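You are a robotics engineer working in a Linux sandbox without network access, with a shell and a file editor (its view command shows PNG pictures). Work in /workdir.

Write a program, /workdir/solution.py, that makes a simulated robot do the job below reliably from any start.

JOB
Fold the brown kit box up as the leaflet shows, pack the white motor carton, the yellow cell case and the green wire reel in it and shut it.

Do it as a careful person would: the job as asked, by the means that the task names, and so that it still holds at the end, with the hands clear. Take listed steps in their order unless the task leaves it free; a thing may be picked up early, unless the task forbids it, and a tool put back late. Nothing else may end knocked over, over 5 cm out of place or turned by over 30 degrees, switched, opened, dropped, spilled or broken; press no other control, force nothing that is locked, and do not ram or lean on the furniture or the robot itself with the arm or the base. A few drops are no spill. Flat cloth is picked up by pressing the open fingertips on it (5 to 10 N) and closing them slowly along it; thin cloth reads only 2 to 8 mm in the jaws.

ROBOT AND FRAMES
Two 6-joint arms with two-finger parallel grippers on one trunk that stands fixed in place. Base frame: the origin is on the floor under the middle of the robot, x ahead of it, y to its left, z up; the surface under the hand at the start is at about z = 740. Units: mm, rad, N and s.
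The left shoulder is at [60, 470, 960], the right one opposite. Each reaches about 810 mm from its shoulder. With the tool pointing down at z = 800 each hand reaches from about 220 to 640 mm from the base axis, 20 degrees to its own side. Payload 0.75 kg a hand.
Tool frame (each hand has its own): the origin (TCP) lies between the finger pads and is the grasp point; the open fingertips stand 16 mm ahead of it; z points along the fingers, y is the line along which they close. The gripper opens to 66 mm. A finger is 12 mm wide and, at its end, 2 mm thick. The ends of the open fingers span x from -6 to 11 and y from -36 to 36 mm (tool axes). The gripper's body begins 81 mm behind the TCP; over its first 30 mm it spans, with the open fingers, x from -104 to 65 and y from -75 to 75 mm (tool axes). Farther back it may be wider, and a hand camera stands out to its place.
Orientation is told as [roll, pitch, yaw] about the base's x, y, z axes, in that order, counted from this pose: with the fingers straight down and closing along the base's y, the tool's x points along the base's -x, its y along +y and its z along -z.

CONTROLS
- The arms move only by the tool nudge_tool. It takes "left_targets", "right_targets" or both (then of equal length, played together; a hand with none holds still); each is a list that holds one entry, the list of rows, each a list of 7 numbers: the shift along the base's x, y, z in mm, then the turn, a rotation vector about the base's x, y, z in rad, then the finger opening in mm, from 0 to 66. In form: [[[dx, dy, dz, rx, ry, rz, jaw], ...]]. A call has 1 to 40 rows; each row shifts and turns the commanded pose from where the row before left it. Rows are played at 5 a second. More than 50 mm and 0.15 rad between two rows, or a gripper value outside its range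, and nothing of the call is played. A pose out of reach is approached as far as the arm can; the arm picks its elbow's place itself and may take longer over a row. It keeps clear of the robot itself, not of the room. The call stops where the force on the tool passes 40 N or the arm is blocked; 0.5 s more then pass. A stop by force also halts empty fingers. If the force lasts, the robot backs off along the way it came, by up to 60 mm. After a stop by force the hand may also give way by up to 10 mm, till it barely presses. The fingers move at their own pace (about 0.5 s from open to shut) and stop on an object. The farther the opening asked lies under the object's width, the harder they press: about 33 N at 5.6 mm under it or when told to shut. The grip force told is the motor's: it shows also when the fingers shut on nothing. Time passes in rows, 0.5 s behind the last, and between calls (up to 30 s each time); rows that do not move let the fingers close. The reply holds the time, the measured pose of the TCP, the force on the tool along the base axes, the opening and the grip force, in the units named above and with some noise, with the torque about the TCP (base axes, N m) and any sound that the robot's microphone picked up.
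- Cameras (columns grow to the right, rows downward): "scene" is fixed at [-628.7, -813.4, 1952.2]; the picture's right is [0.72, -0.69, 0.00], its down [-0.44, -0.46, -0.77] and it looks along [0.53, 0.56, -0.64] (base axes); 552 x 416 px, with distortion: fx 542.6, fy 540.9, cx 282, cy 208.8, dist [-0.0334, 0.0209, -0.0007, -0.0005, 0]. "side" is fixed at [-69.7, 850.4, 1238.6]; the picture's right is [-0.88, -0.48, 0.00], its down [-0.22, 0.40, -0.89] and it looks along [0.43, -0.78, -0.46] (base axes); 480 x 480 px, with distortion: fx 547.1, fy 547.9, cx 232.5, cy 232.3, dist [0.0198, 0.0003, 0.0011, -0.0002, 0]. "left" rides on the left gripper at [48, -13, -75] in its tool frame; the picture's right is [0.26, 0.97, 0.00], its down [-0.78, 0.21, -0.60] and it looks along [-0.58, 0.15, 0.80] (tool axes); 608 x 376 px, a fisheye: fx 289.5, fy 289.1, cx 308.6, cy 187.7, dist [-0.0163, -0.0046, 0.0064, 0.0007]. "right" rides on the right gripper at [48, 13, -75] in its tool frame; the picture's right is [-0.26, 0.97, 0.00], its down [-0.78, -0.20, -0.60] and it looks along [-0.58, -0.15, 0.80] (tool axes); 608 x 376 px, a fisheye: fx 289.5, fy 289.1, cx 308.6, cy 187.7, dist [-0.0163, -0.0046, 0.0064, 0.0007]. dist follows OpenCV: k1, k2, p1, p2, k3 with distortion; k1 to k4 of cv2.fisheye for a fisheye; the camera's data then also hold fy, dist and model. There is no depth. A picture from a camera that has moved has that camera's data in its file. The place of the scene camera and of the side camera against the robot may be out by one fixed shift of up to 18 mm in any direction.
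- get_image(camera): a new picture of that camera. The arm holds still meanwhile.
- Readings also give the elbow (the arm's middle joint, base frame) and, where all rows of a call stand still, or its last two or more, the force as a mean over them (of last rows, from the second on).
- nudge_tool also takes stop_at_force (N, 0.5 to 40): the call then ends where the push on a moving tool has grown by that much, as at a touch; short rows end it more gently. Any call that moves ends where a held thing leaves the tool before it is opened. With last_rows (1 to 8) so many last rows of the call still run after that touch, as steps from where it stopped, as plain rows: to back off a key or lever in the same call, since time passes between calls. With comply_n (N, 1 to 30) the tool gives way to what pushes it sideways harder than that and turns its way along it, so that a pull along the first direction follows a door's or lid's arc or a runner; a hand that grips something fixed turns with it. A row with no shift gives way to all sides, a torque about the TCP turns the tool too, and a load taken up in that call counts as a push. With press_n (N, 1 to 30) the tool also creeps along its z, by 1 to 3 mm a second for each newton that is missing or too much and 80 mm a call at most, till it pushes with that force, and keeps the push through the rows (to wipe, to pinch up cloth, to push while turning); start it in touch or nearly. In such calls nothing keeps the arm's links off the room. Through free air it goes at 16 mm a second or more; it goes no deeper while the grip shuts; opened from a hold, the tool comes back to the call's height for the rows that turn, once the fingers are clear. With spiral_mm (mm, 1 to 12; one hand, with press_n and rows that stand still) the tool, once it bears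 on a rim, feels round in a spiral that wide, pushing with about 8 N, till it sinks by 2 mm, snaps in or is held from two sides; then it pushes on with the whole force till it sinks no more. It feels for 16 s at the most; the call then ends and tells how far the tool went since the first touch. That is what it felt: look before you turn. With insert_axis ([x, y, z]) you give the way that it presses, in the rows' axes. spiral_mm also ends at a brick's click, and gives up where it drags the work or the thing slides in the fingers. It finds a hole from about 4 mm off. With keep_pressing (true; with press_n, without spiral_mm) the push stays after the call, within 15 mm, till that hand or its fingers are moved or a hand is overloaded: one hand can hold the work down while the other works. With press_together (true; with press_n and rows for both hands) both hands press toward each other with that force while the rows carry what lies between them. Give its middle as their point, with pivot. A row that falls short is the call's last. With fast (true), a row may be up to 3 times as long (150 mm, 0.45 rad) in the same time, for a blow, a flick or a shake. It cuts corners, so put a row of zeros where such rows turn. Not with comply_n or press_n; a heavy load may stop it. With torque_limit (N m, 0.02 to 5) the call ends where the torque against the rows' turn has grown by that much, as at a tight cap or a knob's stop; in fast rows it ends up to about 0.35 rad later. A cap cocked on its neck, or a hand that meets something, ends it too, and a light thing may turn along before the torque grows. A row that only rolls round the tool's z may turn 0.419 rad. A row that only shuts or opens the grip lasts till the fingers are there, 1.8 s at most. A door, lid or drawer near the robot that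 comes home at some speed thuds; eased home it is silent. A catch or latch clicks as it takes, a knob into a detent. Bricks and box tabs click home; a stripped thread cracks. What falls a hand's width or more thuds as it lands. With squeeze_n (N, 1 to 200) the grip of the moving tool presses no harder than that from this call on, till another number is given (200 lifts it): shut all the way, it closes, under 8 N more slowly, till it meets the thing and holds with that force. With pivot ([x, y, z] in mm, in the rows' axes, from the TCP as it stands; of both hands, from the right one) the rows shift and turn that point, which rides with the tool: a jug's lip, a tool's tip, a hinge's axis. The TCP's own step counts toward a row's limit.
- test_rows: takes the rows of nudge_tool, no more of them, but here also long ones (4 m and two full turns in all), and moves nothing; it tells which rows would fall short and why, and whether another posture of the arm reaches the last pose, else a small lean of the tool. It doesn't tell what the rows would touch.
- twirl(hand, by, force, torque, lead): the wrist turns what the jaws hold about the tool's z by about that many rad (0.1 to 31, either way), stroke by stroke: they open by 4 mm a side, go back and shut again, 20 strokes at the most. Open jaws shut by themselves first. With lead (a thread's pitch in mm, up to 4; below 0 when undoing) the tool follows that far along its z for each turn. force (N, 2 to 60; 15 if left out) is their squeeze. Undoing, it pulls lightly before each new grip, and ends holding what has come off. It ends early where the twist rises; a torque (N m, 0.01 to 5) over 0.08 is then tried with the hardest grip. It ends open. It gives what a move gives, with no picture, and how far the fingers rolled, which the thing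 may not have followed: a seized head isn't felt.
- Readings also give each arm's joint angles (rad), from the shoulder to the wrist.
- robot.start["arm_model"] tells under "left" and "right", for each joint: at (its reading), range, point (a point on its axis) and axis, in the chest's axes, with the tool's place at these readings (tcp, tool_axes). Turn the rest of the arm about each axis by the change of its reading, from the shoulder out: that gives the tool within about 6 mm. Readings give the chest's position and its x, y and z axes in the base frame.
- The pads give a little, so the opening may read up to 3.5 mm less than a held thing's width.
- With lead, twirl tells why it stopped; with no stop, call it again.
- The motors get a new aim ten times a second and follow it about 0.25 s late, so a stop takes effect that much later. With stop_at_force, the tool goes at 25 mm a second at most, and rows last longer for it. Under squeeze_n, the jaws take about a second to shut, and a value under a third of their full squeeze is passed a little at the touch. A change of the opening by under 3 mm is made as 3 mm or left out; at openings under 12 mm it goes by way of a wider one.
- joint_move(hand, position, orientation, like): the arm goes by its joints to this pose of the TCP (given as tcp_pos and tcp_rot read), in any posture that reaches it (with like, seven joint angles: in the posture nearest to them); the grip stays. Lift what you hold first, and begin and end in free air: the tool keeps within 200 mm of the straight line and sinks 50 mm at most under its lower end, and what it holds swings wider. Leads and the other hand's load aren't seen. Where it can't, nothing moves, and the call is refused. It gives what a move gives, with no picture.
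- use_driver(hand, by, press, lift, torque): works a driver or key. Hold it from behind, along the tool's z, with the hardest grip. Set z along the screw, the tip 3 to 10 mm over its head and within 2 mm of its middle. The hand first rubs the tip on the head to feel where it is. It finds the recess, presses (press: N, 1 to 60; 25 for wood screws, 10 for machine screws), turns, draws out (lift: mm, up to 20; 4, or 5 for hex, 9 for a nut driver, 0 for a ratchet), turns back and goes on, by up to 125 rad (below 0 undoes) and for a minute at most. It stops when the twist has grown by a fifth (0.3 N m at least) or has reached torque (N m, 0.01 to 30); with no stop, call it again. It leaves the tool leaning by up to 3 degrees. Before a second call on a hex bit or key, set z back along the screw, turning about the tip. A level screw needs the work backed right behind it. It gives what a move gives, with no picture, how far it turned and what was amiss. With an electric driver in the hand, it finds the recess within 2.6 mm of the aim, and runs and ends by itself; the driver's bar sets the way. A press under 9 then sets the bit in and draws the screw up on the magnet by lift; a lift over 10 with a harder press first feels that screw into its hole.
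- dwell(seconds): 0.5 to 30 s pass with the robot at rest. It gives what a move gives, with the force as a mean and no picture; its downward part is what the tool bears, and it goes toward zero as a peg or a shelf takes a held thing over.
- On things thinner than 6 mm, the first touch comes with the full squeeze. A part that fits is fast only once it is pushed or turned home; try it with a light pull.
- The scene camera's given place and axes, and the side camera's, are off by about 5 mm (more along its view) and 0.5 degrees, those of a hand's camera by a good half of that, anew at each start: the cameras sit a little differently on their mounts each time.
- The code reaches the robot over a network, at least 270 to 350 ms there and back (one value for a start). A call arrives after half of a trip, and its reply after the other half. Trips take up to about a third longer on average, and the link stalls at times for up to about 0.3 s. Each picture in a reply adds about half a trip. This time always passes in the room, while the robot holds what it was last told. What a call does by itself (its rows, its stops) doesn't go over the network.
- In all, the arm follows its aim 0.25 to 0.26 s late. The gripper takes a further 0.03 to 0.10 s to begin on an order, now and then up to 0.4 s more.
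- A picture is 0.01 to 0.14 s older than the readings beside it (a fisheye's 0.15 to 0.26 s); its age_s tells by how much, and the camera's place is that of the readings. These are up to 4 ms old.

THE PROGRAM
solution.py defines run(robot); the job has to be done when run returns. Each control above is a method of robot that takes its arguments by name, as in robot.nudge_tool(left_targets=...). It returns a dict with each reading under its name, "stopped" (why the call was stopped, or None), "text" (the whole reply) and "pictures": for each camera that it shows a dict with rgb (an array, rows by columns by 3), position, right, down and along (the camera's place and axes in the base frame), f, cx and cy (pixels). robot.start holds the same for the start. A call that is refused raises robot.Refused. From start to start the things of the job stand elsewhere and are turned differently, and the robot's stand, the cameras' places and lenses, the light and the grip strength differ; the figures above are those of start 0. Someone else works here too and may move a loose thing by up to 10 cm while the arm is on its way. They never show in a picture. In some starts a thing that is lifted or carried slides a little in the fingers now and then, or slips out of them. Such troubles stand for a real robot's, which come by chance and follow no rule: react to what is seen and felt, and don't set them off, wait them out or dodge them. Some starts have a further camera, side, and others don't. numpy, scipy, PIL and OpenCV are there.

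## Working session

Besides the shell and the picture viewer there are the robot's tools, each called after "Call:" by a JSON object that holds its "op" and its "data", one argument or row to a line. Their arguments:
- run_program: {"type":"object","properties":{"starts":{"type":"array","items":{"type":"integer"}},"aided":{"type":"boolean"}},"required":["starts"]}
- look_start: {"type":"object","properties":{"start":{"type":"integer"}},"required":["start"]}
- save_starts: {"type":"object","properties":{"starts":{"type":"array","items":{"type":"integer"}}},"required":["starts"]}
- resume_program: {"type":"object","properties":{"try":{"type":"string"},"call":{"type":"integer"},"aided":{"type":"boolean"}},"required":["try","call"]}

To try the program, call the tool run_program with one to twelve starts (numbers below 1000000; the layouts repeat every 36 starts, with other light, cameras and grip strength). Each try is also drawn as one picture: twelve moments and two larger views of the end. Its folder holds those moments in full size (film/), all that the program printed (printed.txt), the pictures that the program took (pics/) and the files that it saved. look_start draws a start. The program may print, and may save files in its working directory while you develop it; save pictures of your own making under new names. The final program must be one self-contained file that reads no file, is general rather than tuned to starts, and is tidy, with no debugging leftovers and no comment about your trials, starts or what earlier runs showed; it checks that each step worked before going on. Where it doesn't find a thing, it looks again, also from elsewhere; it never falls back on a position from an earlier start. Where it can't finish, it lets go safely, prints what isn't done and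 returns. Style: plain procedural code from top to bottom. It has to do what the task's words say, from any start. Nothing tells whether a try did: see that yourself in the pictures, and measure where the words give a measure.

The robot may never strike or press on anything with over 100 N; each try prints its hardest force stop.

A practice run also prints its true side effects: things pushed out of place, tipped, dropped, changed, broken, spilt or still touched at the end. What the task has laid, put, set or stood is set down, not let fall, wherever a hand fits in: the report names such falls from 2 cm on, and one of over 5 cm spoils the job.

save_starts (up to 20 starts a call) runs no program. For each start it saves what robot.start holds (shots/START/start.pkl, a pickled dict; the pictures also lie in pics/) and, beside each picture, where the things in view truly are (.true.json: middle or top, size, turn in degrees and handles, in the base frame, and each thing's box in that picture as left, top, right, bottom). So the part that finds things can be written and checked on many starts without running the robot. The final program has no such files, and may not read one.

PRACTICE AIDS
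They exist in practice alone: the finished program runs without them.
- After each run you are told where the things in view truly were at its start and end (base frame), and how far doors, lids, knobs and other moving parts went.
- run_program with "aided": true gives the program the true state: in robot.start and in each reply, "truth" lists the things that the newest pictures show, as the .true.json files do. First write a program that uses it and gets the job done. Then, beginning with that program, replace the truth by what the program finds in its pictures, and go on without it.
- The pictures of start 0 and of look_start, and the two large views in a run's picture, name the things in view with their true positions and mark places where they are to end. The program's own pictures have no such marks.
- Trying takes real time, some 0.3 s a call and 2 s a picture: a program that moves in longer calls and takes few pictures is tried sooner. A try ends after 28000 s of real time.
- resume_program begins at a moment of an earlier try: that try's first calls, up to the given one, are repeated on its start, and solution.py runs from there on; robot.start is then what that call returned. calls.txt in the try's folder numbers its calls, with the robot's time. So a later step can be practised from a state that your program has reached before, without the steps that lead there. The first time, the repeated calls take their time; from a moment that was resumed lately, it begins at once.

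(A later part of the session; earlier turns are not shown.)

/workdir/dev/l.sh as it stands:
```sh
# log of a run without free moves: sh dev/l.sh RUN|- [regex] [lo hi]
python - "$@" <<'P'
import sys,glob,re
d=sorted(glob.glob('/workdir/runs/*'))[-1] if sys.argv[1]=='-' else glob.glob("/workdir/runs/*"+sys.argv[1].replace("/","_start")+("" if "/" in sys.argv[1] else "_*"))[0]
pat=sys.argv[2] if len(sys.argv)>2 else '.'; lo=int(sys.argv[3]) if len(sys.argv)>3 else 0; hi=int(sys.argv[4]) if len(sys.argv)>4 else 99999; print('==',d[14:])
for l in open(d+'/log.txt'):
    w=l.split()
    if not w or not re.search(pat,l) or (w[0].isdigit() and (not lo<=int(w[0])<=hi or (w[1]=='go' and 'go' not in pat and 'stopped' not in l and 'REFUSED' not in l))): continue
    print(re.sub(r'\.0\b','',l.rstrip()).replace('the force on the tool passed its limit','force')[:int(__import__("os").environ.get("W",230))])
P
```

Call:
{"op": "run_program", "data": {
  "starts": [29,31,32,35,0,1,2,3,4,5],
  "aided": true
}}

```text
start 29: the program ran to its end; ended at 1387 s after 763 calls; force stops 0; side effects: none; picture: runs/112_start29/film.png
truly, at the start (base frame, mm): brown kit box middle [417.0, 89.0, 741.0], turned 173.0 degrees; white motor carton middle [519.0, 348.0, 755.0], turned 30.0 degrees; brown kit box inside top [417.0, 88.0, 743.0], turned 173.0 degrees; yellow cell case middle [530.0, -331.0, 751.0], turned 33.0 degrees; green wire reel middle [314.0, 385.0, 754.0], turned -99.0 degrees; brown kit box back wall middle [403.0, -26.0, 741.0], turned to -0.0 degrees (shut 90.0, open 0.0); brown kit box right back ear middle [293.0, -12.0, 741.0], turned to 0.0 degrees (shut 90.0, open 0.0); brown kit box lid middle [389.0, -136.0, 741.0], turned to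 0.0 degrees (shut 90.0, open 0.0); brown kit box right lid wing middle [288.0, -127.0, 741.0], turned to 0.0 degrees (shut 90.0, open 0.0); brown kit box right side middle [307.0, 103.0, 741.0], turned to 0.0 degrees (shut 90.0, open 0.0); brown kit box left back ear middle [513.0, -39.0, 741.0], turned to 0.0 degrees (shut 90.0, open 0.0); brown kit box left lid wing middle [489.0, -152.0, 741.0], turned to 0.0 degrees (shut 90.0, open 0.0); brown kit box inner wall middle [438.0, 260.0, 741.0], turned to 0.0 degrees (shut 90.0, open 0.0); brown kit box wall top middle [435.0, 232.0, 741.0], turned to -0.0 degrees (shut 90.0, open 0.0); brown kit box front wall middle [431.0, 205.0, 741.0], turned to -0.0 degrees (shut 90.0, open 0.0); brown kit box right front ear middle [321.0, 220.0, 741.0], turned to -0.0 degrees (shut 90.0, open 0.0)
truly, at the end (base frame, mm): brown kit box middle [469.0, 16.0, 741.0], turned 91.0 degrees; white motor carton middle [489.0, 48.0, 758.0], turned -179.0 degrees; brown kit box inside top [467.0, 16.0, 743.0], turned 91.0 degrees; yellow cell case middle [479.0, -18.0, 754.0], turned -179.0 degrees; green wire reel middle [415.0, 15.0, 757.0], turned -83.0 degrees; brown kit box right lid wing middle [465.0, 99.0, 768.0], turned to 88.0 degrees (shut 90.0, open 0.0); brown kit box right side middle [468.0, 102.0, 766.0], turned to 91.0 degrees (shut 90.0, open 0.0); brown kit box left lid wing middle [468.0, -66.0, 768.0], turned to 88.1 degrees (shut 90.0, open 0.0); brown kit box left side middle [470.0, -70.0, 766.0], turned to 91.3 degrees (shut 90.0, open 0.0); brown kit box right back ear middle [380.0, 73.0, 765.0], turned to 89.7 degrees (shut 90.0, open 0.0); brown kit box left back ear middle [381.0, -44.0, 765.0], turned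 to 89.7 degrees (shut 90.0, open 0.0); brown kit box lid middle [464.0, 16.0, 788.0], turned to 91.8 degrees (shut 90.0, open 0.0); brown kit box right front ear middle [556.0, 74.0, 765.0], turned to 89.6 degrees (shut 90.0, open 0.0); brown kit box left front ear middle [558.0, -39.0, 765.0], turned to 89.6 degrees (shut 90.0, open 0.0); brown kit box back wall middle [377.0, 15.0, 766.0], turned to 90.2 degrees (shut 90.0, open 0.0); brown kit box wall top middle [557.0, 18.0, 791.0], turned to 89.8 degrees (shut 90.0, open 0.0)
truly, parts that move: brown kit box back wall turns from 90 (shut) to 0 (open) degrees: -0 at the start, -2.3 to 90.5 on the way, 90.2 at the end; brown kit box right back ear turns from 90 (shut) to 0 (open) degrees: 0 at the start, -75.9 to 154 on the way, 89.7 at the end; brown kit box lid turns from 90 (shut) to 0 (open) degrees: 0 at the start, -1.1 to 91.9 on the way, 91.8 at the end; brown kit box right lid wing turns from 90 (shut) to 0 (open) degrees: 0 at the start, 0 to 131.1 on the way, 88 at the end; brown kit box right side turns from 90 (shut) to 0 (open) degrees: 0 at the start, 0 to 160.2 on the way, 91 at the end; brown kit box left back ear turns from 90 (shut) to 0 (open) degrees: 0 at the start, -77 to 154.5 on the way, 89.7 at the end; brown kit box left lid wing turns from 90 (shut) to 0 (open) degrees: 0 at the start, 0 to 132.4 on the way, 88.1 at the end; brown kit box inner wall turns from 90 (shut) to 0 (open) degrees: 0 at the start, 0 to 140.2 on the way, 89.4 at the end
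folding the side+ panel: the side+ panel slipped from the fingers
folding the side- panel: the side- panel slipped from the fingers
The box is folded, packed and shut.

start 31: the program ran to its end; ended at 1280 s after 706 calls; force stops 1, the hardest at 40 N; side effects: none; picture: runs/112_start31/film.png
truly, at the start (base frame, mm): brown kit box middle [478.0, 182.0, 741.0], turned 170.0 degrees; white motor carton middle [304.0, 385.0, 755.0], turned 124.0 degrees; brown kit box inside top [478.0, 180.0, 743.0], turned 170.0 degrees; yellow cell case middle [337.0, -300.0, 751.0], turned -7.0 degrees; green wire reel middle [394.0, 448.0, 754.0], turned -178.0 degrees; brown kit box right lid wing middle [337.0, -26.0, 741.0], turned to 0.0 degrees (shut 90.0, open 0.0); brown kit box right back ear middle [348.0, 88.0, 741.0], turned to 0.0 degrees (shut 90.0, open 0.0); brown kit box lid middle [437.0, -42.0, 741.0], turned to 0.0 degrees (shut 90.0, open 0.0); brown kit box back wall middle [457.0, 68.0, 741.0], turned to -0.0 degrees (shut 90.0, open 0.0); brown kit box right side middle [369.0, 202.0, 741.0], turned to 0.0 degrees (shut 90.0, open 0.0); brown kit box lid flap middle [417.0, -146.0, 741.0], turned to 0.0 degrees (shut 90.0, open 0.0); brown kit box left lid wing middle [536.0, -63.0, 741.0], turned to 0.0 degrees (shut 90.0, open 0.0); brown kit box right front ear middle [390.0, 318.0, 741.0], turned to -0.0 degrees (shut 90.0, open 0.0); brown kit box left back ear middle [566.0, 48.0, 741.0], turned to 0.0 degrees (shut 90.0, open 0.0); brown kit box inner wall middle [509.0, 351.0, 741.0], turned to 0.0 degrees (shut 90.0, open 0.0); brown kit box wall top middle [504.0, 324.0, 741.0], turned to -0.0 degrees (shut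 90.0, open 0.0)
truly, at the end (base frame, mm): brown kit box middle [460.0, 10.0, 741.0], turned 92.0 degrees; white motor carton middle [476.0, 43.0, 758.0], turned 2.0 degrees; brown kit box inside top [458.0, 10.0, 743.0], turned 92.0 degrees; yellow cell case middle [477.0, -22.0, 754.0], turned -178.0 degrees; green wire reel middle [408.0, 10.0, 757.0], turned -177.0 degrees; brown kit box left lid wing middle [460.0, -73.0, 770.0], turned to 88.1 degrees (shut 90.0, open 0.0); brown kit box left side middle [463.0, -76.0, 766.0], turned to 91.3 degrees (shut 90.0, open 0.0); brown kit box right lid wing middle [455.0, 92.0, 770.0], turned to 88.0 degrees (shut 90.0, open 0.0); brown kit box right side middle [457.0, 96.0, 766.0], turned to 90.6 degrees (shut 90.0, open 0.0); brown kit box left back ear middle [373.0, -51.0, 765.0], turned to 89.6 degrees (shut 90.0, open 0.0); brown kit box right back ear middle [369.0, 66.0, 766.0], turned to 89.6 degrees (shut 90.0, open 0.0); brown kit box lid middle [454.0, 10.0, 790.0], turned to 91.2 degrees (shut 90.0, open 0.0); brown kit box left front ear middle [550.0, -44.0, 765.0], turned to 89.6 degrees (shut 90.0, open 0.0); brown kit box right front ear middle [546.0, 70.0, 766.0], turned to 89.6 degrees (shut 90.0, open 0.0); brown kit box back wall middle [368.0, 7.0, 766.0], turned to 89.4 degrees (shut 90.0, open 0.0); brown kit box wall top middle [548.0, 13.0, 791.0], turned to 86.1 degrees (shut 90.0, open 0.0)
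truly, parts that move: brown kit box right lid wing turns from 90 (shut) to 0 (open) degrees: 0 at the start, 0 to 135.7 on the way, 88 at the end; brown kit box right back ear turns from 90 (shut) to 0 (open) degrees: 0 at the start, -75.7 to 154.8 on the way, 89.6 at the end; brown kit box lid turns from 90 (shut) to 0 (open) degrees: 0 at the start, -1.1 to 91.9 on the way, 91.2 at the end; brown kit box back wall turns from 90 (shut) to 0 (open) degrees: -0 at the start, -2.2 to 90.5 on the way, 89.4 at the end; brown kit box right side turns from 90 (shut) to 0 (open) degrees: 0 at the start, 0 to 160.1 on the way, 90.6 at the end; brown kit box lid flap turns from 90 (shut) to 0 (open) degrees: 0 at the start, 0 to 169.1 on the way, 97.9 at the end; brown kit box left lid wing turns from 90 (shut) to 0 (open) degrees: 0 at the start, 0 to 138.9 on the way, 88.1 at the end; brown kit box right front ear turns from 90 (shut) to 0 (open) degrees: -0 at the start, -75.7 to 154.1 on the way, 89.6 at the end
folding the side- panel: stopped in row 26 (right hand): the force on the tool passed its limit at 40 N (the readings are from after the stop); the commanded pose is now the measured one
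The box is folded, packed and shut.

start 32: the program ran to its end; ended at 1257 s after 677 calls; force stops 0; side effects: none; picture: runs/112_start32/film.png
truly, at the start (base frame, mm): brown kit box middle [326.0, 74.0, 741.0], turned -168.0 degrees; white motor carton middle [499.0, 311.0, 755.0], turned -75.0 degrees; brown kit box inside top [326.0, 72.0, 743.0], turned -168.0 degrees; yellow cell case middle [384.0, -451.0, 751.0], turned 110.0 degrees; green wire reel middle [309.0, 411.0, 754.0], turned 113.0 degrees; brown kit box inner wall middle [291.0, 242.0, 741.0], turned to 0.0 degrees (shut 90.0, open 0.0); brown kit box wall top middle [297.0, 215.0, 741.0], turned to -0.0 degrees (shut 90.0, open 0.0); brown kit box left front ear middle [411.0, 211.0, 741.0], turned to -0.0 degrees (shut 90.0, open 0.0); brown kit box front wall middle [302.0, 188.0, 741.0], turned to -0.0 degrees (shut 90.0, open 0.0); brown kit box right back ear middle [240.0, -62.0, 741.0], turned to 0.0 degrees (shut 90.0, open 0.0); brown kit box right front ear middle [193.0, 167.0, 741.0], turned to -0.0 degrees (shut 90.0, open 0.0); brown kit box back wall middle [349.0, -40.0, 741.0], turned to -0.0 degrees (shut 90.0, open 0.0); brown kit box right lid wing middle [273.0, -172.0, 741.0], turned to 0.0 degrees (shut 90.0, open 0.0); brown kit box left side middle [435.0, 96.0, 741.0], turned to 0.0 degrees (shut 90.0, open 0.0); brown kit box lid middle [371.0, -149.0, 741.0], turned to 0.0 degrees (shut 90.0, open 0.0); brown kit box right side middle [217.0, 51.0, 741.0], turned to 0.0 degrees (shut 90.0, open 0.0)
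truly, at the end (base frame, mm): brown kit box middle [458.0, 16.0, 741.0], turned 90.0 degrees; white motor carton middle [474.0, 48.0, 758.0], turned -180.0 degrees; brown kit box inside top [456.0, 16.0, 743.0], turned 90.0 degrees; yellow cell case middle [475.0, -16.0, 754.0], turned 0.0 degrees; green wire reel middle [406.0, 17.0, 757.0], turned 128.0 degrees; brown kit box right lid wing middle [456.0, 98.0, 768.0], turned to 88.1 degrees (shut 90.0, open 0.0); brown kit box right side middle [459.0, 102.0, 766.0], turned to 91.3 degrees (shut 90.0, open 0.0); brown kit box left lid wing middle [455.0, -67.0, 768.0], turned to 88.1 degrees (shut 90.0, open 0.0); brown kit box left side middle [458.0, -70.0, 766.0], turned to 91.3 degrees (shut 90.0, open 0.0); brown kit box right back ear middle [370.0, 74.0, 765.0], turned to 89.6 degrees (shut 90.0, open 0.0); brown kit box left back ear middle [369.0, -42.0, 765.0], turned to 89.6 degrees (shut 90.0, open 0.0); brown kit box right front ear middle [547.0, 72.0, 765.0], turned to 89.6 degrees (shut 90.0, open 0.0); brown kit box lid middle [453.0, 16.0, 788.0], turned to 91.9 degrees (shut 90.0, open 0.0); brown kit box left front ear middle [546.0, -41.0, 765.0], turned to 89.6 degrees (shut 90.0, open 0.0); box leaflet middle [676.0, 100.0, 873.0], turned -89.0 degrees; brown kit box back wall middle [366.0, 16.0, 766.0], turned to 89.9 degrees (shut 90.0, open 0.0)
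truly, parts that move: brown kit box inner wall turns from 90 (shut) to 0 (open) degrees: 0 at the start, 0 to 139.4 on the way, 91 at the end; brown kit box wall top turns from 90 (shut) to 0 (open) degrees: -0 at the start, -0 to 94.4 on the way, 88.1 at the end; brown kit box left front ear turns from 90 (shut) to 0 (open) degrees: -0 at the start, -75.6 to 155.4 on the way, 89.6 at the end; brown kit box front wall turns from 90 (shut) to 0 (open) degrees: -0 at the start, -6 to 90.7 on the way, 89.4 at the end; brown kit box right back ear turns from 90 (shut) to 0 (open) degrees: 0 at the start, -73.8 to 154.4 on the way, 89.6 at the end; brown kit box right front ear turns from 90 (shut) to 0 (open) degrees: -0 at the start, -73.9 to 154.4 on the way, 89.6 at the end; brown kit box back wall turns from 90 (shut) to 0 (open) degrees: -0 at the start, -2.3 to 90.5 on the way, 89.9 at the end; brown kit box right lid wing turns from 90 (shut) to 0 (open) degrees: 0 at the start, 0 to 131.2 on the way, 88.1 at the end
The box is folded, packed and shut.

start 35: the program ran to its end; ended at 1358 s after 730 calls; force stops 0; side effects: none; picture: runs/112_start35/film.png
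truly, at the start (base frame, mm): brown kit box middle [448.0, -92.0, 741.0], turned 25.0 degrees; white motor carton middle [588.0, 508.0, 755.0], turned -163.0 degrees; brown kit box inside top [448.0, -90.0, 743.0], turned 25.0 degrees; yellow cell case middle [533.0, -349.0, 751.0], turned 58.0 degrees; green wire reel middle [360.0, 354.0, 754.0], turned 59.0 degrees; brown kit box left side middle [348.0, -139.0, 741.0], turned to 0.0 degrees (shut 90.0, open 0.0); brown kit box left back ear middle [299.0, -34.0, 741.0], turned to 0.0 degrees (shut 90.0, open 0.0); brown kit box back wall middle [399.0, 13.0, 741.0], turned to -0.0 degrees (shut 90.0, open 0.0); brown kit box left front ear middle [398.0, -245.0, 741.0], turned to -0.0 degrees (shut 90.0, open 0.0); brown kit box lid middle [352.0, 114.0, 741.0], turned to 0.0 degrees (shut 90.0, open 0.0); brown kit box left lid wing middle [259.0, 74.0, 741.0], turned to 0.0 degrees (shut 90.0, open 0.0); brown kit box lid flap middle [307.0, 210.0, 741.0], turned to 0.0 degrees (shut 90.0, open 0.0); brown kit box front wall middle [498.0, -197.0, 741.0], turned to -0.0 degrees (shut 90.0, open 0.0); brown kit box right lid wing middle [442.0, 160.0, 741.0], turned to 0.0 degrees (shut 90.0, open 0.0); brown kit box right side middle [549.0, -45.0, 741.0], turned to 0.0 degrees (shut 90.0, open 0.0); brown kit box wall top middle [510.0, -222.0, 741.0], turned to -0.0 degrees (shut 90.0, open 0.0)
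truly, at the end (base frame, mm): brown kit box middle [474.0, -14.0, 741.0], turned 90.0 degrees; white motor carton middle [492.0, 17.0, 758.0], turned 0.0 degrees; brown kit box inside top [473.0, -14.0, 743.0], turned 90.0 degrees; yellow cell case middle [492.0, -48.0, 754.0], turned -180.0 degrees; green wire reel middle [420.0, -13.0, 757.0], turned 59.0 degrees; brown kit box left lid wing middle [471.0, -96.0, 769.0], turned to 88.0 degrees (shut 90.0, open 0.0); brown kit box left side middle [474.0, -100.0, 766.0], turned to 90.6 degrees (shut 90.0, open 0.0); brown kit box right lid wing middle [472.0, 69.0, 769.0], turned to 88.1 degrees (shut 90.0, open 0.0); brown kit box right side middle [475.0, 72.0, 766.0], turned to 91.3 degrees (shut 90.0, open 0.0); brown kit box left back ear middle [386.0, -72.0, 766.0], turned to 89.6 degrees (shut 90.0, open 0.0); brown kit box right back ear middle [386.0, 45.0, 765.0], turned to 89.6 degrees (shut 90.0, open 0.0); brown kit box lid middle [469.0, -14.0, 788.0], turned to 92.1 degrees (shut 90.0, open 0.0); brown kit box left front ear middle [563.0, -71.0, 766.0], turned to 89.6 degrees (shut 90.0, open 0.0); brown kit box right front ear middle [563.0, 42.0, 765.0], turned to 89.6 degrees (shut 90.0, open 0.0); brown kit box back wall middle [383.0, -13.0, 766.0], turned to 89.6 degrees (shut 90.0, open 0.0); brown kit box wall top middle [563.0, -14.0, 791.0], turned to 87.2 degrees (shut 90.0, open 0.0)
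truly, parts that move: brown kit box left side turns from 90 (shut) to 0 (open) degrees: 0 at the start, 0 to 159.5 on the way, 90.6 at the end; brown kit box left back ear turns from 90 (shut) to 0 (open) degrees: 0 at the start, -73.9 to 154.3 on the way, 89.6 at the end; brown kit box back wall turns from 90 (shut) to 0 (open) degrees: -0 at the start, -2.2 to 90.5 on the way, 89.6 at the end; brown kit box left front ear turns from 90 (shut) to 0 (open) degrees: -0 at the start, -73.9 to 154.7 on the way, 89.6 at the end; brown kit box lid turns from 90 (shut) to 0 (open) degrees: 0 at the start, -1.1 to 92.2 on the way, 92.1 at the end; brown kit box left lid wing turns from 90 (shut) to 0 (open) degrees: 0 at the start, 0 to 131 on the way, 88 at the end; brown kit box lid flap turns from 90 (shut) to 0 (open) degrees: 0 at the start, 0 to 165.1 on the way, 95.9 at the end; brown kit box front wall turns from 90 (shut) to 0 (open) degrees: -0 at the start, -5.7 to 90.7 on the way, 89.4 at the end
folding the side- panel: the side- panel slipped from the fingers
The box is folded, packed and shut.

start 0: the program ran to its end; ended at 1305 s after 840 calls; force stops 14, the hardest at 42 N; side effects: none; picture: runs/112_start0/film.png
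truly, at the start (base frame, mm): brown kit box middle [279.0, 133.0, 741.0], turned 180.0 degrees; white motor carton middle [361.0, 479.0, 755.0], turned -155.0 degrees; brown kit box inside top [279.0, 131.0, 743.0], turned 180.0 degrees; yellow cell case middle [301.0, -301.0, 751.0], turned -146.0 degrees; green wire reel middle [394.0, 368.0, 754.0], turned -99.0 degrees; brown kit box back wall middle [279.0, 16.0, 741.0], turned to -0.0 degrees (shut 90.0, open 0.0); brown kit box right back ear middle [168.0, 17.0, 741.0], turned to 0.0 degrees (shut 90.0, open 0.0); brown kit box left back ear middle [389.0, 17.0, 741.0], turned to 0.0 degrees (shut 90.0, open 0.0); brown kit box right side middle [168.0, 133.0, 741.0], turned to 0.0 degrees (shut 90.0, open 0.0); brown kit box left side middle [390.0, 133.0, 741.0], turned to 0.0 degrees (shut 90.0, open 0.0); brown kit box lid middle [278.0, -95.0, 741.0], turned to 0.0 degrees (shut 90.0, open 0.0); brown kit box right lid wing middle [177.0, -98.0, 741.0], turned to 0.0 degrees (shut 90.0, open 0.0); brown kit box left lid wing middle [379.0, -98.0, 741.0], turned to 0.0 degrees (shut 90.0, open 0.0); brown kit box front wall middle [279.0, 249.0, 741.0], turned to -0.0 degrees (shut 90.0, open 0.0); brown kit box wall top middle [279.0, 277.0, 741.0], turned to -0.0 degrees (shut 90.0, open 0.0); brown kit box right front ear middle [168.0, 250.0, 741.0], turned to -0.0 degrees (shut 90.0, open 0.0)
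truly, at the end (base frame, mm): brown kit box middle [423.0, 40.0, 741.0], turned 176.0 degrees; white motor carton middle [361.0, 479.0, 755.0], turned -155.0 degrees; brown kit box inside top [423.0, 38.0, 743.0], turned 176.0 degrees; yellow cell case middle [305.0, -392.0, 751.0], turned -150.0 degrees; green wire reel middle [432.0, 393.0, 754.0], turned -87.0 degrees; brown kit box lid flap middle [399.0, -293.0, 742.0], turned to 0.2 degrees (shut 90.0, open 0.0); brown kit box wall top middle [429.0, 128.0, 790.0], turned to 91.3 degrees (shut 90.0, open 0.0); brown kit box lid middle [407.0, -187.0, 741.0], turned to -0.0 degrees (shut 90.0, open 0.0); brown kit box front wall middle [429.0, 132.0, 766.0], turned to 89.4 degrees (shut 90.0, open 0.0); brown kit box inner wall middle [429.0, 124.0, 766.0], turned to 87.9 degrees (shut 90.0, open 0.0); brown kit box left lid wing middle [507.0, -197.0, 742.0], turned to 0.1 degrees (shut 90.0, open 0.0); brown kit box right lid wing middle [306.0, -183.0, 742.0], turned to 0.1 degrees (shut 90.0, open 0.0); brown kit box left front ear middle [486.0, 124.0, 765.0], turned to 89.6 degrees (shut 90.0, open 0.0); brown kit box back wall middle [415.0, -76.0, 741.0], turned to 0.0 degrees (shut 90.0, open 0.0); brown kit box left back ear middle [475.0, -53.0, 765.0], turned to 87.5 degrees (shut 90.0, open 0.0); brown kit box right back ear middle [358.0, -45.0, 765.0], turned to 87.1 degrees (shut 90.0, open 0.0)
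truly, parts that move: brown kit box back wall turns from 90 (shut) to 0 (open) degrees: -0 at the start, -2.5 to 1.6 on the way, 0 at the end; brown kit box right back ear turns from 90 (shut) to 0 (open) degrees: 0 at the start, -75 to 154.2 on the way, 87.1 at the end; brown kit box left back ear turns from 90 (shut) to 0 (open) degrees: 0 at the start, -75.1 to 155.3 on the way, 87.5 at the end; brown kit box right side turns from 90 (shut) to 0 (open) degrees: 0 at the start, 0 to 159.9 on the way, 91.1 at the end; brown kit box left side turns from 90 (shut) to 0 (open) degrees: 0 at the start, 0 to 159.9 on the way, 91.2 at the end; brown kit box lid turns from 90 (shut) to 0 (open) degrees: 0 at the start, -0.9 to 1.2 on the way, -0 at the end; brown kit box right lid wing turns from 90 (shut) to 0 (open) degrees: 0 at the start, 0 to 0.2 on the way, 0.1 at the end; brown kit box left lid wing turns from 90 (shut) to 0 (open) degrees: 0 at the start, -0.1 to 0.2 on the way, 0.1 at the end
g the tabs home: stopped in row 3 (right hand): the force on the tool passed its limit at 40 N (the readings are from after the stop); the commanded pose is now the measured one
pressing the tabs home: stopped in row 3 (right hand): the force on the tool passed its limit at 40 N (the readings are from after the stop); the commanded pose is now the measured one
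pressing the tabs home: stopped in row 2 (right hand): the force on the tool passed its limit at 40 N (the readings are from after the stop); the commanded pose is now the measured one
pressing the tabs home: stopped in row 3 (right hand): the force on the tool passed its limit at 40 N (the readings are from after the stop); the commanded pose is now the measured one
pressing the tabs home: stopped in row 3 (right hand): the force on the tool passed its limit at 40 N (the readings are from after the stop); the commanded pose is now the measured one
pressing the tabs home: stopped in row 2 (right hand): the force on the tool passed its limit at 40 N (the readings are from after the stop); the commanded pose is now the measured one
pressing the tabs home: the robot has eased off
pressing the tabs home: stopped in row 3 (right hand): the force on the tool passed its limit at 40 N (the readings are from after the stop); the commanded pose is now the measured one
pressing the tabs home: stopped in row 3 (right hand): the force on the tool passed its limit at 40 N (the readings are from after the stop); the commanded pose is now the measured one
pressing the tabs home: the robot has eased off
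pressing the tabs home: the robot has eased off
pressing the tabs home: the robot has eased off
pressing the tabs home: stopped in row 3 (right hand): the force on the tool passed its limit at 40 N (the readings are from after the stop); the commanded pose is now the measured one
pressing the tabs home: stopped in row 1 (right hand): the force on the tool passed its limit at 40 N (the readings are from after the stop); the commanded pose is now the measured one
pressing the tabs home: stopped in row 2 (right hand): the force on the tool passed its limit at 40 N (the readings are from after the stop); the commanded pose is now the measured one
pressing the tabs home: the robot has eased off
pressing the tabs home: stopped in row 3 (right hand): the force on the tool passed its limit at 40 N (the readings are from after the stop); the commanded pose is now the measured one
Not done: rolling the front wall did not work.

start 1: the program ran to its end; ended at 1270 s after 838 calls; force stops 13, the hardest at 44 N; side effects: none; picture: runs/112_start1/film.png
truly, at the start (base frame, mm): brown kit box middle [446.0, 82.0, 741.0], turned 168.0 degrees; white motor carton middle [637.0, 466.0, 755.0], turned 142.0 degrees; brown kit box inside top [446.0, 80.0, 743.0], turned 168.0 degrees; yellow cell case middle [535.0, -374.0, 751.0], turned -113.0 degrees; green wire reel middle [513.0, 460.0, 754.0], turned 64.0 degrees; brown kit box inner wall middle [482.0, 249.0, 741.0], turned to 0.0 degrees (shut 90.0, open 0.0); brown kit box wall top middle [477.0, 223.0, 741.0], turned to -0.0 degrees (shut 90.0, open 0.0); brown kit box right front ear middle [362.0, 220.0, 741.0], turned to -0.0 degrees (shut 90.0, open 0.0); brown kit box front wall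 middle [471.0, 195.0, 741.0], turned to -0.0 degrees (shut 90.0, open 0.0); brown kit box right back ear middle [313.0, -8.0, 741.0], turned to 0.0 degrees (shut 90.0, open 0.0); brown kit box back wall middle [421.0, -32.0, 741.0], turned to -0.0 degrees (shut 90.0, open 0.0); brown kit box right lid wing middle [298.0, -122.0, 741.0], turned to 0.0 degrees (shut 90.0, open 0.0); brown kit box lid middle [398.0, -140.0, 741.0], turned to 0.0 degrees (shut 90.0, open 0.0); brown kit box left front ear middle [579.0, 173.0, 741.0], turned to -0.0 degrees (shut 90.0, open 0.0); brown kit box right side middle [337.0, 105.0, 741.0], turned to 0.0 degrees (shut 90.0, open 0.0); brown kit box left back ear middle [530.0, -55.0, 741.0], turned to 0.0 degrees (shut 90.0, open 0.0)
truly, at the end (base frame, mm): brown kit box middle [434.0, 49.0, 742.0], turned -180.0 degrees; white motor carton middle [637.0, 466.0, 755.0], turned 142.0 degrees; brown kit box inside top [434.0, 47.0, 743.0], turned -180.0 degrees; yellow cell case middle [535.0, -374.0, 751.0], turned -113.0 degrees; green wire reel middle [513.0, 460.0, 754.0], turned 64.0 degrees; brown kit box lid flap middle [435.0, -285.0, 742.0], turned to 0.2 degrees (shut 90.0, open 0.0); brown kit box wall top middle [434.0, 137.0, 790.0], turned to 95.0 degrees (shut 90.0, open 0.0); brown kit box lid middle [435.0, -179.0, 742.0], turned to -0.1 degrees (shut 90.0, open 0.0); brown kit box front wall middle [434.0, 140.0, 766.0], turned to 89.5 degrees (shut 90.0, open 0.0); brown kit box right lid wing middle [334.0, -182.0, 742.0], turned to 0.3 degrees (shut 90.0, open 0.0); brown kit box right front ear middle [378.0, 137.0, 765.0], turned to 89.6 degrees (shut 90.0, open 0.0); brown kit box inner wall middle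 [434.0, 134.0, 766.0], turned to 85.5 degrees (shut 90.0, open 0.0); brown kit box left front ear middle [491.0, 137.0, 765.0], turned to 89.6 degrees (shut 90.0, open 0.0); brown kit box left lid wing middle [536.0, -182.0, 742.0], turned to 0.1 degrees (shut 90.0, open 0.0); brown kit box right back ear middle [376.0, -41.0, 765.0], turned to 86.9 degrees (shut 90.0, open 0.0); brown kit box back wall middle [435.0, -68.0, 742.0], turned to 0.1 degrees (shut 90.0, open 0.0)
truly, parts that move: brown kit box inner wall turns from 90 (shut) to 0 (open) degrees: 0 at the start, 0 to 136.7 on the way, 85.5 at the end; brown kit box wall top turns from 90 (shut) to 0 (open) degrees: -0 at the start, -0.1 to 95 on the way, 95 at the end; brown kit box right front ear turns from 90 (shut) to 0 (open) degrees: -0 at the start, -73.6 to 154 on the way, 89.6 at the end; brown kit box front wall turns from 90 (shut) to 0 (open) degrees: -0 at the start, -10 to 90.7 on the way, 89.5 at the end; brown kit box right back ear turns from 90 (shut) to 0 (open) degrees: 0 at the start, -73.5 to 154.2 on the way, 86.9 at the end; brown kit box back wall turns from 90 (shut) to 0 (open) degrees: -0 at the start, -1.9 to 2.3 on the way, 0.1 at the end; brown kit box right lid wing turns from 90 (shut) to 0 (open) degrees: 0 at the start, 0 to 0.3 on the way, 0.3 at the end; brown kit box lid turns from 90 (shut) to 0 (open) degrees: 0 at the start, -0.4 to 0.9 on the way, -0.1 at the end
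 40 N (the readings are from after the stop); the commanded pose is now the measured one
pressing the tabs home: stopped in row 2 (right hand): the force on the tool passed its limit at 42 N (the readings are from after the stop); the commanded pose is now the measured one
pressing the tabs home: stopped in row 3 (right hand): the force on the tool passed its limit at 40 N (the readings are from after the stop); the commanded pose is now the measured one
pressing the tabs home: stopped in row 3 (right hand): the force on the tool passed its limit at 40 N (the readings are from after the stop); the commanded pose is now the measured one
pressing the tabs home: the robot has eased off
pressing the tabs home: the robot has eased off
pressing the tabs home: stopped in row 3 (right hand): the force on the tool passed its limit at 40 N (the readings are from after the stop); the commanded pose is now the measured one
pressing the tabs home: the robot has eased off
pressing the tabs home: stopped in row 2 (right hand): the force on the tool passed its limit at 40 N (the readings are from after the stop); the commanded pose is now the measured one
pressing the tabs home: stopped in row 2 (right hand): the force on the tool passed its limit at 40 N (the readings are from after the stop); the commanded pose is now the measured one
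pressing the tabs home: stopped in row 3 (right hand): the force on the tool passed its limit at 40 N (the readings are from after the stop); the commanded pose is now the measured one
pressing the tabs home: stopped in row 3 (right hand): the force on the tool passed its limit at 40 N (the readings are from after the stop); the commanded pose is now the measured one
pressing the tabs home: stopped in row 1 (right hand): the force on the tool passed its limit at 40 N (the readings are from after the stop); the commanded pose is now the measured one
pressing the tabs home: stopped in row 3 (right hand): the force on the tool passed its limit at 44 N (the readings are from after the stop); the commanded pose is now the measured one
pressing the tabs home: stopped in row 3 (right hand): the force on the tool passed its limit at 40 N (the readings are from after the stop); the commanded pose is now the measured one
rolling the front wall: stopped in row 2 (right hand): the force on the tool passed its limit at 40 N (the readings are from after the stop); the commanded pose is now the measured one
Not done: rolling the front wall did not work.

start 2: the program ran to its end; ended at 1282 s after 682 calls; force stops 0; side effects: none; picture: runs/112_start2/film.png
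truly, at the start (base frame, mm): brown kit box middle [444.0, 108.0, 741.0], turned 154.0 degrees; white motor carton middle [338.0, 338.0, 755.0], turned -93.0 degrees; brown kit box inside top [443.0, 106.0, 743.0], turned 154.0 degrees; yellow cell case middle [401.0, -481.0, 751.0], turned -117.0 degrees; green wire reel middle [618.0, 366.0, 754.0], turned 153.0 degrees; brown kit box right side middle [344.0, 156.0, 741.0], turned to 0.0 degrees (shut 90.0, open 0.0); brown kit box right front ear middle [396.0, 262.0, 741.0], turned to -0.0 degrees (shut 90.0, open 0.0); brown kit box front wall middle [495.0, 212.0, 741.0], turned to -0.0 degrees (shut 90.0, open 0.0); brown kit box wall top middle [507.0, 237.0, 741.0], turned to -0.0 degrees (shut 90.0, open 0.0); brown kit box inner wall middle [519.0, 262.0, 741.0], turned to 0.0 degrees (shut 90.0, open 0.0); brown kit box right back ear middle [293.0, 52.0, 741.0], turned to 0.0 degrees (shut 90.0, open 0.0); brown kit box right lid wing middle [252.0, -55.0, 741.0], turned to 0.0 degrees (shut 90.0, open 0.0); brown kit box lid middle [344.0, -97.0, 741.0], turned to 0.0 degrees (shut 90.0, open 0.0); brown kit box back wall middle [393.0, 3.0, 741.0], turned to -0.0 degrees (shut 90.0, open 0.0); brown kit box lid flap middle [297.0, -192.0, 741.0], turned to 0.0 degrees (shut 90.0, open 0.0); brown kit box left side middle [544.0, 59.0, 741.0], turned to 0.0 degrees (shut 90.0, open 0.0)
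truly, at the end (base frame, mm): brown kit box middle [484.0, 13.0, 741.0], turned 93.0 degrees; white motor carton middle [499.0, 47.0, 758.0], turned -177.0 degrees; brown kit box inside top [482.0, 13.0, 743.0], turned 93.0 degrees; yellow cell case middle [504.0, -19.0, 754.0], turned 3.0 degrees; green wire reel middle [431.0, 12.0, 757.0], turned 170.0 degrees; brown kit box left lid wing middle [485.0, -69.0, 769.0], turned to 88.1 degrees (shut 90.0, open 0.0); brown kit box left side middle [488.0, -72.0, 766.0], turned to 91.3 degrees (shut 90.0, open 0.0); brown kit box right lid wing middle [477.0, 96.0, 769.0], turned to 88.0 degrees (shut 90.0, open 0.0); brown kit box right side middle [480.0, 100.0, 766.0], turned to 90.5 degrees (shut 90.0, open 0.0); brown kit box left back ear middle [399.0, -50.0, 765.0], turned to 89.6 degrees (shut 90.0, open 0.0); brown kit box right back ear middle [393.0, 68.0, 766.0], turned to 89.5 degrees (shut 90.0, open 0.0); brown kit box lid middle [478.0, 13.0, 788.0], turned to 92.5 degrees (shut 90.0, open 0.0); brown kit box right front ear middle [569.0, 75.0, 766.0], turned to 89.6 degrees (shut 90.0, open 0.0); brown kit box back wall middle [392.0, 9.0, 766.0], turned to 88.9 degrees (shut 90.0, open 0.0); brown kit box left front ear middle [575.0, -39.0, 765.0], turned to 89.6 degrees (shut 90.0, open 0.0); brown kit box wall top middle [572.0, 18.0, 791.0], turned to 88.8 degrees (shut 90.0, open 0.0)
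truly, parts that move: brown kit box right side turns from 90 (shut) to 0 (open) degrees: 0 at the start, 0 to 159 on the way, 90.5 at the end; brown kit box right front ear turns from 90 (shut) to 0 (open) degrees: -0 at the start, -72.1 to 154.5 on the way, 89.6 at the end; brown kit box front wall turns from 90 (shut) to 0 (open) degrees: -0 at the start, -8.4 to 90.7 on the way, 89.4 at the end; brown kit box wall top turns from 90 (shut) to 0 (open) degrees: -0 at the start, -0.1 to 94.1 on the way, 88.8 at the end; brown kit box inner wall turns from 90 (shut) to 0 (open) degrees: 0 at the start, 0 to 139.2 on the way, 90.4 at the end; brown kit box right back ear turns from 90 (shut) to 0 (open) degrees: 0 at the start, -72.1 to 154.4 on the way, 89.5 at the end; brown kit box right lid wing turns from 90 (shut) to 0 (open) degrees: 0 at the start, 0 to 129.7 on the way, 88 at the end; brown kit box lid turns from 90 (shut) to 0 (open) degrees: 0 at the start, -1.1 to 92.6 on the way, 92.5 at the end
packing the motor carton: the motor carton is not in the fingers
The box is folded, packed and shut.

start 3: the program ran to its end; ended at 182 s after 94 calls; force stops 0; side effects: none; picture: runs/112_start3/film.png
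truly, at the start (base frame, mm): brown kit box middle [480.0, 70.0, 741.0], turned 148.0 degrees; white motor carton middle [461.0, 416.0, 755.0], turned -14.0 degrees; brown kit box inside top [479.0, 69.0, 743.0], turned 148.0 degrees; yellow cell case middle [417.0, -436.0, 751.0], turned -123.0 degrees; green wire reel middle [447.0, 294.0, 754.0], turned 146.0 degrees; brown kit box right lid wing middle [272.0, -72.0, 741.0], turned to 0.0 degrees (shut 90.0, open 0.0); brown kit box right back ear middle [324.0, 31.0, 741.0], turned to 0.0 degrees (shut 90.0, open 0.0); brown kit box lid middle [359.0, -123.0, 741.0], turned to -0.0 degrees (shut 90.0, open 0.0); brown kit box back wall middle [418.0, -29.0, 741.0], turned to -0.0 degrees (shut 90.0, open 0.0); brown kit box right front ear middle [448.0, 228.0, 741.0], turned to -0.0 degrees (shut 90.0, open 0.0); brown kit box right side middle [386.0, 129.0, 741.0], turned to 0.0 degrees (shut 90.0, open 0.0); brown kit box lid flap middle [303.0, -213.0, 741.0], turned to 0.0 degrees (shut 90.0, open 0.0); brown kit box left lid wing middle [443.0, -179.0, 741.0], turned to 0.0 degrees (shut 90.0, open 0.0); brown kit box left back ear middle [513.0, -87.0, 741.0], turned to 0.0 degrees (shut 90.0, open 0.0); brown kit box front wall middle [542.0, 169.0, 741.0], turned to -0.0 degrees (shut 90.0, open 0.0); brown kit box wall top middle [556.0, 192.0, 741.0], turned to -0.0 degrees (shut 90.0, open 0.0)
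truly, at the end (base frame, mm): brown kit box middle [480.0, 70.0, 741.0], turned 148.0 degrees; white motor carton middle [461.0, 416.0, 755.0], turned -14.0 degrees; brown kit box inside top [479.0, 69.0, 743.0], turned 148.0 degrees; yellow cell case middle [417.0, -436.0, 751.0], turned -123.0 degrees; green wire reel middle [447.0, 294.0, 754.0], turned 146.0 degrees; brown kit box right front ear middle [448.0, 228.0, 741.0], turned to -0.0 degrees (shut 90.0, open 0.0); brown kit box left lid wing middle [443.0, -179.0, 741.0], turned to 0.0 degrees (shut 90.0, open 0.0); brown kit box lid flap middle [303.0, -213.0, 741.0], turned to 0.0 degrees (shut 90.0, open 0.0); brown kit box inner wall middle [571.0, 215.0, 741.0], turned to -0.0 degrees (shut 90.0, open 0.0); brown kit box wall top middle [556.0, 192.0, 741.0], turned to -0.0 degrees (shut 90.0, open 0.0); brown kit box front wall middle [542.0, 169.0, 741.0], turned to -0.0 degrees (shut 90.0, open 0.0); brown kit box right side middle [386.0, 129.0, 741.0], turned to 0.0 degrees (shut 90.0, open 0.0); brown kit box lid middle [359.0, -123.0, 741.0], turned to -0.0 degrees (shut 90.0, open 0.0); brown kit box left back ear middle [513.0, -87.0, 741.0], turned to 0.0 degrees (shut 90.0, open 0.0); brown kit box back wall middle [418.0, -29.0, 741.0], turned to -0.0 degrees (shut 90.0, open 0.0); brown kit box right lid wing middle [272.0, -72.0, 741.0], turned to 0.0 degrees (shut 90.0, open 0.0)
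truly, parts that move: brown kit box right lid wing turns from 90 (shut) to 0 (open) degrees: 0 at the start, 0 to 0 on the way, 0 at the end; brown kit box right back ear turns from 90 (shut) to 0 (open) degrees: 0 at the start, 0 to 0 on the way, 0 at the end; brown kit box lid turns from 90 (shut) to 0 (open) degrees: -0 at the start, -0 to -0 on the way, -0 at the end; brown kit box back wall turns from 90 (shut) to 0 (open) degrees: -0 at the start, -0 to -0 on the way, -0 at the end; brown kit box right front ear turns from 90 (shut) to 0 (open) degrees: -0 at the start, -0 to -0 on the way, -0 at the end; brown kit box right side turns from 90 (shut) to 0 (open) degrees: 0 at the start, 0 to 0 on the way, 0 at the end; brown kit box lid flap turns from 90 (shut) to 0 (open) degrees: 0 at the start, 0 to 0 on the way, 0 at the end; brown kit box left lid wing turns from 90 (shut) to 0 (open) degrees: 0 at the start, 0 to 0 on the way, 0 at the end
Not done: the cell case was not found.

start 4: the program ran to its end; ended at 1291 s after 683 calls; force stops 0; side effects: none; picture: runs/112_start4/film.png
truly, at the start (base frame, mm): brown kit box middle [450.0, 220.0, 741.0], turned 176.0 degrees; white motor carton middle [589.0, 501.0, 755.0], turned 64.0 degrees; brown kit box inside top [450.0, 218.0, 743.0], turned 176.0 degrees; yellow cell case middle [436.0, -302.0, 751.0], turned 157.0 degrees; green wire reel middle [413.0, 469.0, 754.0], turned 18.0 degrees; brown kit box right lid wing middle [332.0, -3.0, 741.0], turned to 0.0 degrees (shut 90.0, open 0.0); brown kit box lid middle [433.0, -7.0, 741.0], turned to 0.0 degrees (shut 90.0, open 0.0); brown kit box right back ear middle [331.0, 112.0, 741.0], turned to 0.0 degrees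 (shut 90.0, open 0.0); brown kit box back wall middle [441.0, 104.0, 741.0], turned to -0.0 degrees (shut 90.0, open 0.0); brown kit box lid flap middle [425.0, -113.0, 741.0], turned to 0.0 degrees (shut 90.0, open 0.0); brown kit box left lid wing middle [534.0, -18.0, 741.0], turned to 0.0 degrees (shut 90.0, open 0.0); brown kit box right front ear middle [348.0, 345.0, 741.0], turned to -0.0 degrees (shut 90.0, open 0.0); brown kit box left back ear middle [552.0, 96.0, 741.0], turned to 0.0 degrees (shut 90.0, open 0.0); brown kit box right side middle [339.0, 228.0, 741.0], turned to 0.0 degrees (shut 90.0, open 0.0); brown kit box front wall middle [458.0, 336.0, 741.0], turned to -0.0 degrees (shut 90.0, open 0.0); brown kit box wall top middle [460.0, 363.0, 741.0], turned to -0.0 degrees (shut 90.0, open 0.0)
truly, at the end (base frame, mm): brown kit box middle [483.0, 14.0, 741.0], turned 93.0 degrees; white motor carton middle [500.0, 46.0, 758.0], turned -177.0 degrees; brown kit box inside top [481.0, 14.0, 743.0], turned 93.0 degrees; yellow cell case middle [500.0, -17.0, 754.0], turned 2.0 degrees; green wire reel middle [429.0, 12.0, 757.0], turned 21.0 degrees; brown kit box right lid wing middle [476.0, 96.0, 769.0], turned to 88.0 degrees (shut 90.0, open 0.0); brown kit box right side middle [478.0, 100.0, 766.0], turned to 90.7 degrees (shut 90.0, open 0.0); brown kit box left lid wing middle [484.0, -69.0, 769.0], turned to 88.1 degrees (shut 90.0, open 0.0); brown kit box left side middle [487.0, -72.0, 766.0], turned to 91.3 degrees (shut 90.0, open 0.0); brown kit box left back ear middle [397.0, -49.0, 765.0], turned to 89.6 degrees (shut 90.0, open 0.0); brown kit box right back ear middle [391.0, 68.0, 766.0], turned to 89.6 degrees (shut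 90.0, open 0.0); brown kit box lid middle [477.0, 14.0, 788.0], turned to 91.7 degrees (shut 90.0, open 0.0); brown kit box right front ear middle [568.0, 75.0, 766.0], turned to 89.6 degrees (shut 90.0, open 0.0); brown kit box back wall middle [391.0, 9.0, 766.0], turned to 89.7 degrees (shut 90.0, open 0.0); brown kit box left front ear middle [574.0, -38.0, 765.0], turned to 89.6 degrees (shut 90.0, open 0.0); brown kit box wall top middle [571.0, 18.0, 791.0], turned to 88.7 degrees (shut 90.0, open 0.0)
truly, parts that move: brown kit box right lid wing turns from 90 (shut) to 0 (open) degrees: 0 at the start, 0 to 132.3 on the way, 88 at the end; brown kit box lid turns from 90 (shut) to 0 (open) degrees: 0 at the start, -1 to 91.9 on the way, 91.7 at the end; brown kit box right back ear turns from 90 (shut) to 0 (open) degrees: 0 at the start, -74.5 to 154.2 on the way, 89.6 at the end; brown kit box back wall turns from 90 (shut) to 0 (open) degrees: -0 at the start, -2.2 to 90.5 on the way, 89.7 at the end; brown kit box lid flap turns from 90 (shut) to 0 (open) degrees: 0 at the start, 0 to 167.1 on the way, 97 at the end; brown kit box left lid wing turns from 90 (shut) to 0 (open) degrees: 0 at the start, 0 to 133.7 on the way, 88.1 at the end; brown kit box right front ear turns from 90 (shut) to 0 (open) degrees: -0 at the start, -74.6 to 154.4 on the way, 89.6 at the end; brown kit box left back ear turns from 90 (shut) to 0 (open) degrees: 0 at the start, -75.8 to 155.4 on the way, 89.6 at the end
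The box is folded, packed and shut.

start 5: the program ran to its end; ended at 1370 s after 725 calls; force stops 1, the hardest at 40 N; side effects: none; picture: runs/112_start5/film.png
truly, at the start (base frame, mm): brown kit box middle [467.0, 64.0, 741.0], turned 0.0 degrees; white motor carton middle [645.0, 442.0, 755.0], turned 177.0 degrees; brown kit box inside top [467.0, 66.0, 743.0], turned 0.0 degrees; yellow cell case middle [516.0, -276.0, 751.0], turned -17.0 degrees; green wire reel middle [476.0, 453.0, 754.0], turned 57.0 degrees; brown kit box left front ear middle [356.0, -54.0, 741.0], turned to -0.0 degrees (shut 90.0, open 0.0); brown kit box left side middle [356.0, 64.0, 741.0], turned to 0.0 degrees (shut 90.0, open 0.0); brown kit box front wall middle [467.0, -52.0, 741.0], turned to -0.0 degrees (shut 90.0, open 0.0); brown kit box wall top middle [467.0, -80.0, 741.0], turned to -0.0 degrees (shut 90.0, open 0.0); brown kit box inner wall middle [467.0, -108.0, 741.0], turned to 0.0 degrees (shut 90.0, open 0.0); brown kit box lid flap middle [467.0, 398.0, 741.0], turned to 0.0 degrees (shut 90.0, open 0.0); brown kit box lid middle [467.0, 291.0, 741.0], turned to 0.0 degrees (shut 90.0, open 0.0); brown kit box left lid wing middle [365.0, 294.0, 741.0], turned to 0.0 degrees (shut 90.0, open 0.0); brown kit box right lid wing middle [568.0, 295.0, 741.0], turned to 0.0 degrees (shut 90.0, open 0.0); brown kit box left back ear middle [356.0, 180.0, 741.0], turned to 0.0 degrees (shut 90.0, open 0.0); brown kit box right front ear middle [578.0, -54.0, 741.0], turned to -0.0 degrees (shut 90.0, open 0.0)
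truly, at the end (base frame, mm): brown kit box middle [468.0, -8.0, 741.0], turned 90.0 degrees; white motor carton middle [482.0, 25.0, 758.0], turned 1.0 degrees; brown kit box inside top [466.0, -8.0, 743.0], turned 90.0 degrees; yellow cell case middle [484.0, -41.0, 754.0], turned -180.0 degrees; green wire reel middle [415.0, -7.0, 757.0], turned 58.0 degrees; brown kit box right lid wing middle [465.0, 74.0, 769.0], turned to 88.1 degrees (shut 90.0, open 0.0); brown kit box left lid wing middle [466.0, -91.0, 769.0], turned to 88.0 degrees (shut 90.0, open 0.0); brown kit box left side middle [469.0, -95.0, 766.0], turned to 90.9 degrees (shut 90.0, open 0.0); brown kit box right side middle [468.0, 77.0, 766.0], turned to 91.3 degrees (shut 90.0, open 0.0); brown kit box left back ear middle [380.0, -68.0, 766.0], turned to 89.6 degrees (shut 90.0, open 0.0); brown kit box right back ear middle [379.0, 49.0, 765.0], turned to 89.6 degrees (shut 90.0, open 0.0); brown kit box lid middle [463.0, -9.0, 788.0], turned to 91.7 degrees (shut 90.0, open 0.0); brown kit box right front ear middle [556.0, 49.0, 765.0], turned to 89.6 degrees (shut 90.0, open 0.0); brown kit box left front ear middle [557.0, -65.0, 766.0], turned to 89.6 degrees (shut 90.0, open 0.0); brown kit box back wall middle [376.0, -9.0, 766.0], turned to 89.7 degrees (shut 90.0, open 0.0); brown kit box wall top middle [557.0, -8.0, 791.0], turned to 88.1 degrees (shut 90.0, open 0.0)
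truly, parts that move: brown kit box left front ear turns from 90 (shut) to 0 (open) degrees: -0 at the start, -75.6 to 155 on the way, 89.6 at the end; brown kit box left side turns from 90 (shut) to 0 (open) degrees: 0 at the start, 0 to 160.1 on the way, 90.9 at the end; brown kit box front wall turns from 90 (shut) to 0 (open) degrees: -0 at the start, -6.9 to 90.7 on the way, 89.4 at the end; brown kit box wall top turns from 90 (shut) to 0 (open) degrees: -0 at the start, -0.1 to 94.5 on the way, 88.1 at the end; brown kit box inner wall turns from 90 (shut) to 0 (open) degrees: 0 at the start, 0 to 140.3 on the way, 91.1 at the end; brown kit box lid flap turns from 90 (shut) to 0 (open) degrees: 0 at the start, 0 to 167.3 on the way, 97.1 at the end; brown kit box lid turns from 90 (shut) to 0 (open) degrees: 0 at the start, -1.1 to 91.8 on the way, 91.7 at the end; brown kit box left lid wing turns from 90 (shut) to 0 (open) degrees: 0 at the start, 0 to 135.6 on the way, 88 at the end
folding the side- panel: stopped in row 26 (left hand): the force on the tool passed its limit at 40 N (the readings are from after the stop); the commanded pose is now the measured one
The box is folded, packed and shut.
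```

```bash
cd /workdir; sort -k3 -n -r /tmp/mem.txt | grep Mem | head -2; W=200 sh dev/l.sh 112/0 "roll_front|press_tabs|pinch_wall|LOOK \('front'" | head -42; grep -c . runs/112_start0/printed.txt; head -5 runs/112_start0/printed.txt | cut -c1-150; grep -n -i "click" runs/112_start[01]/log.txt runs/112_start[01]/calls.txt | cut -c1-220| head
```

```text
Mem:            3984        1872        1670          13         693        2112
Mem:            3984        1821        1734          13         679        2163
== 112_start0
418 LOOK ('front',) [427.9 36.8 179.2] err [7.8 6.9 0.4] front=59/89 top=37/93 inner=71/86 side+=93/91 fear+=91/90 bear+=89/88 side-=92/92? fear-=90/90 bear-=88/88
500 LOOK ('front',) [429.1 36.8 178.9] err [7.9 7 0.4] front=60/89 top=33/94 inner=73/86 side+=93/91 fear+=91/90? bear+=89/88 side-=92/92? fear-=90/90 bear-=88/88
580 LOOK ('front',) [427.5 38.7 176.8] err [8 7.3 0.4] front=12/89 top=13/92 inner=45/88 side+=93/91 fear+=91/90? bear+=89/88 side-=92/92? fear-=90/90 bear-=88/88
674 LOOK ('front',) [424.1 40 176] err [8.1 6.8 0.3] front=54/89 top=38/89 inner=75/90 side+=93/90 fear+=91/90? bear+=89/87 side-=92/92? fear-=90/90 bear-=88/88
762 LOOK ('front',) [425.3 38.2 177.9] err [8.1 6.8 0.3] front=54/89 top=37/90 inner=76/89 side+=93/91 fear+=91/90? bear+=89/87 side-=92/92? fear-=90/90 bear-=88/88
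840 LOOK ('front',) [422.7 40 176] err [8.6 6.8 0.3] front=55/89 top=36/91 inner=76/88 side+=93/91 fear+=91/90? bear+=89/87 side-=92/92? fear-=90/90 bear-=88/88
21
moving the wire reel aside: the wire reel is not in the fingers
pressing the tabs home: stopped in row 2 (right hand): the force on the tool passed its limit at 42 N (the readings are from after the stop); the comm
pressing the tabs home: stopped in row 3 (right hand): the force on the tool passed its limit at 40 N (the readings are from after the stop); the comm
pressing the tabs home: stopped in row 3 (right hand): the force on the tool passed its limit at 40 N (the readings are from after the stop); the comm
pressing the tabs home: stopped in row 3 (right hand): the force on the tool passed its limit at 40 N (the readings are from after the stop); the comm
```

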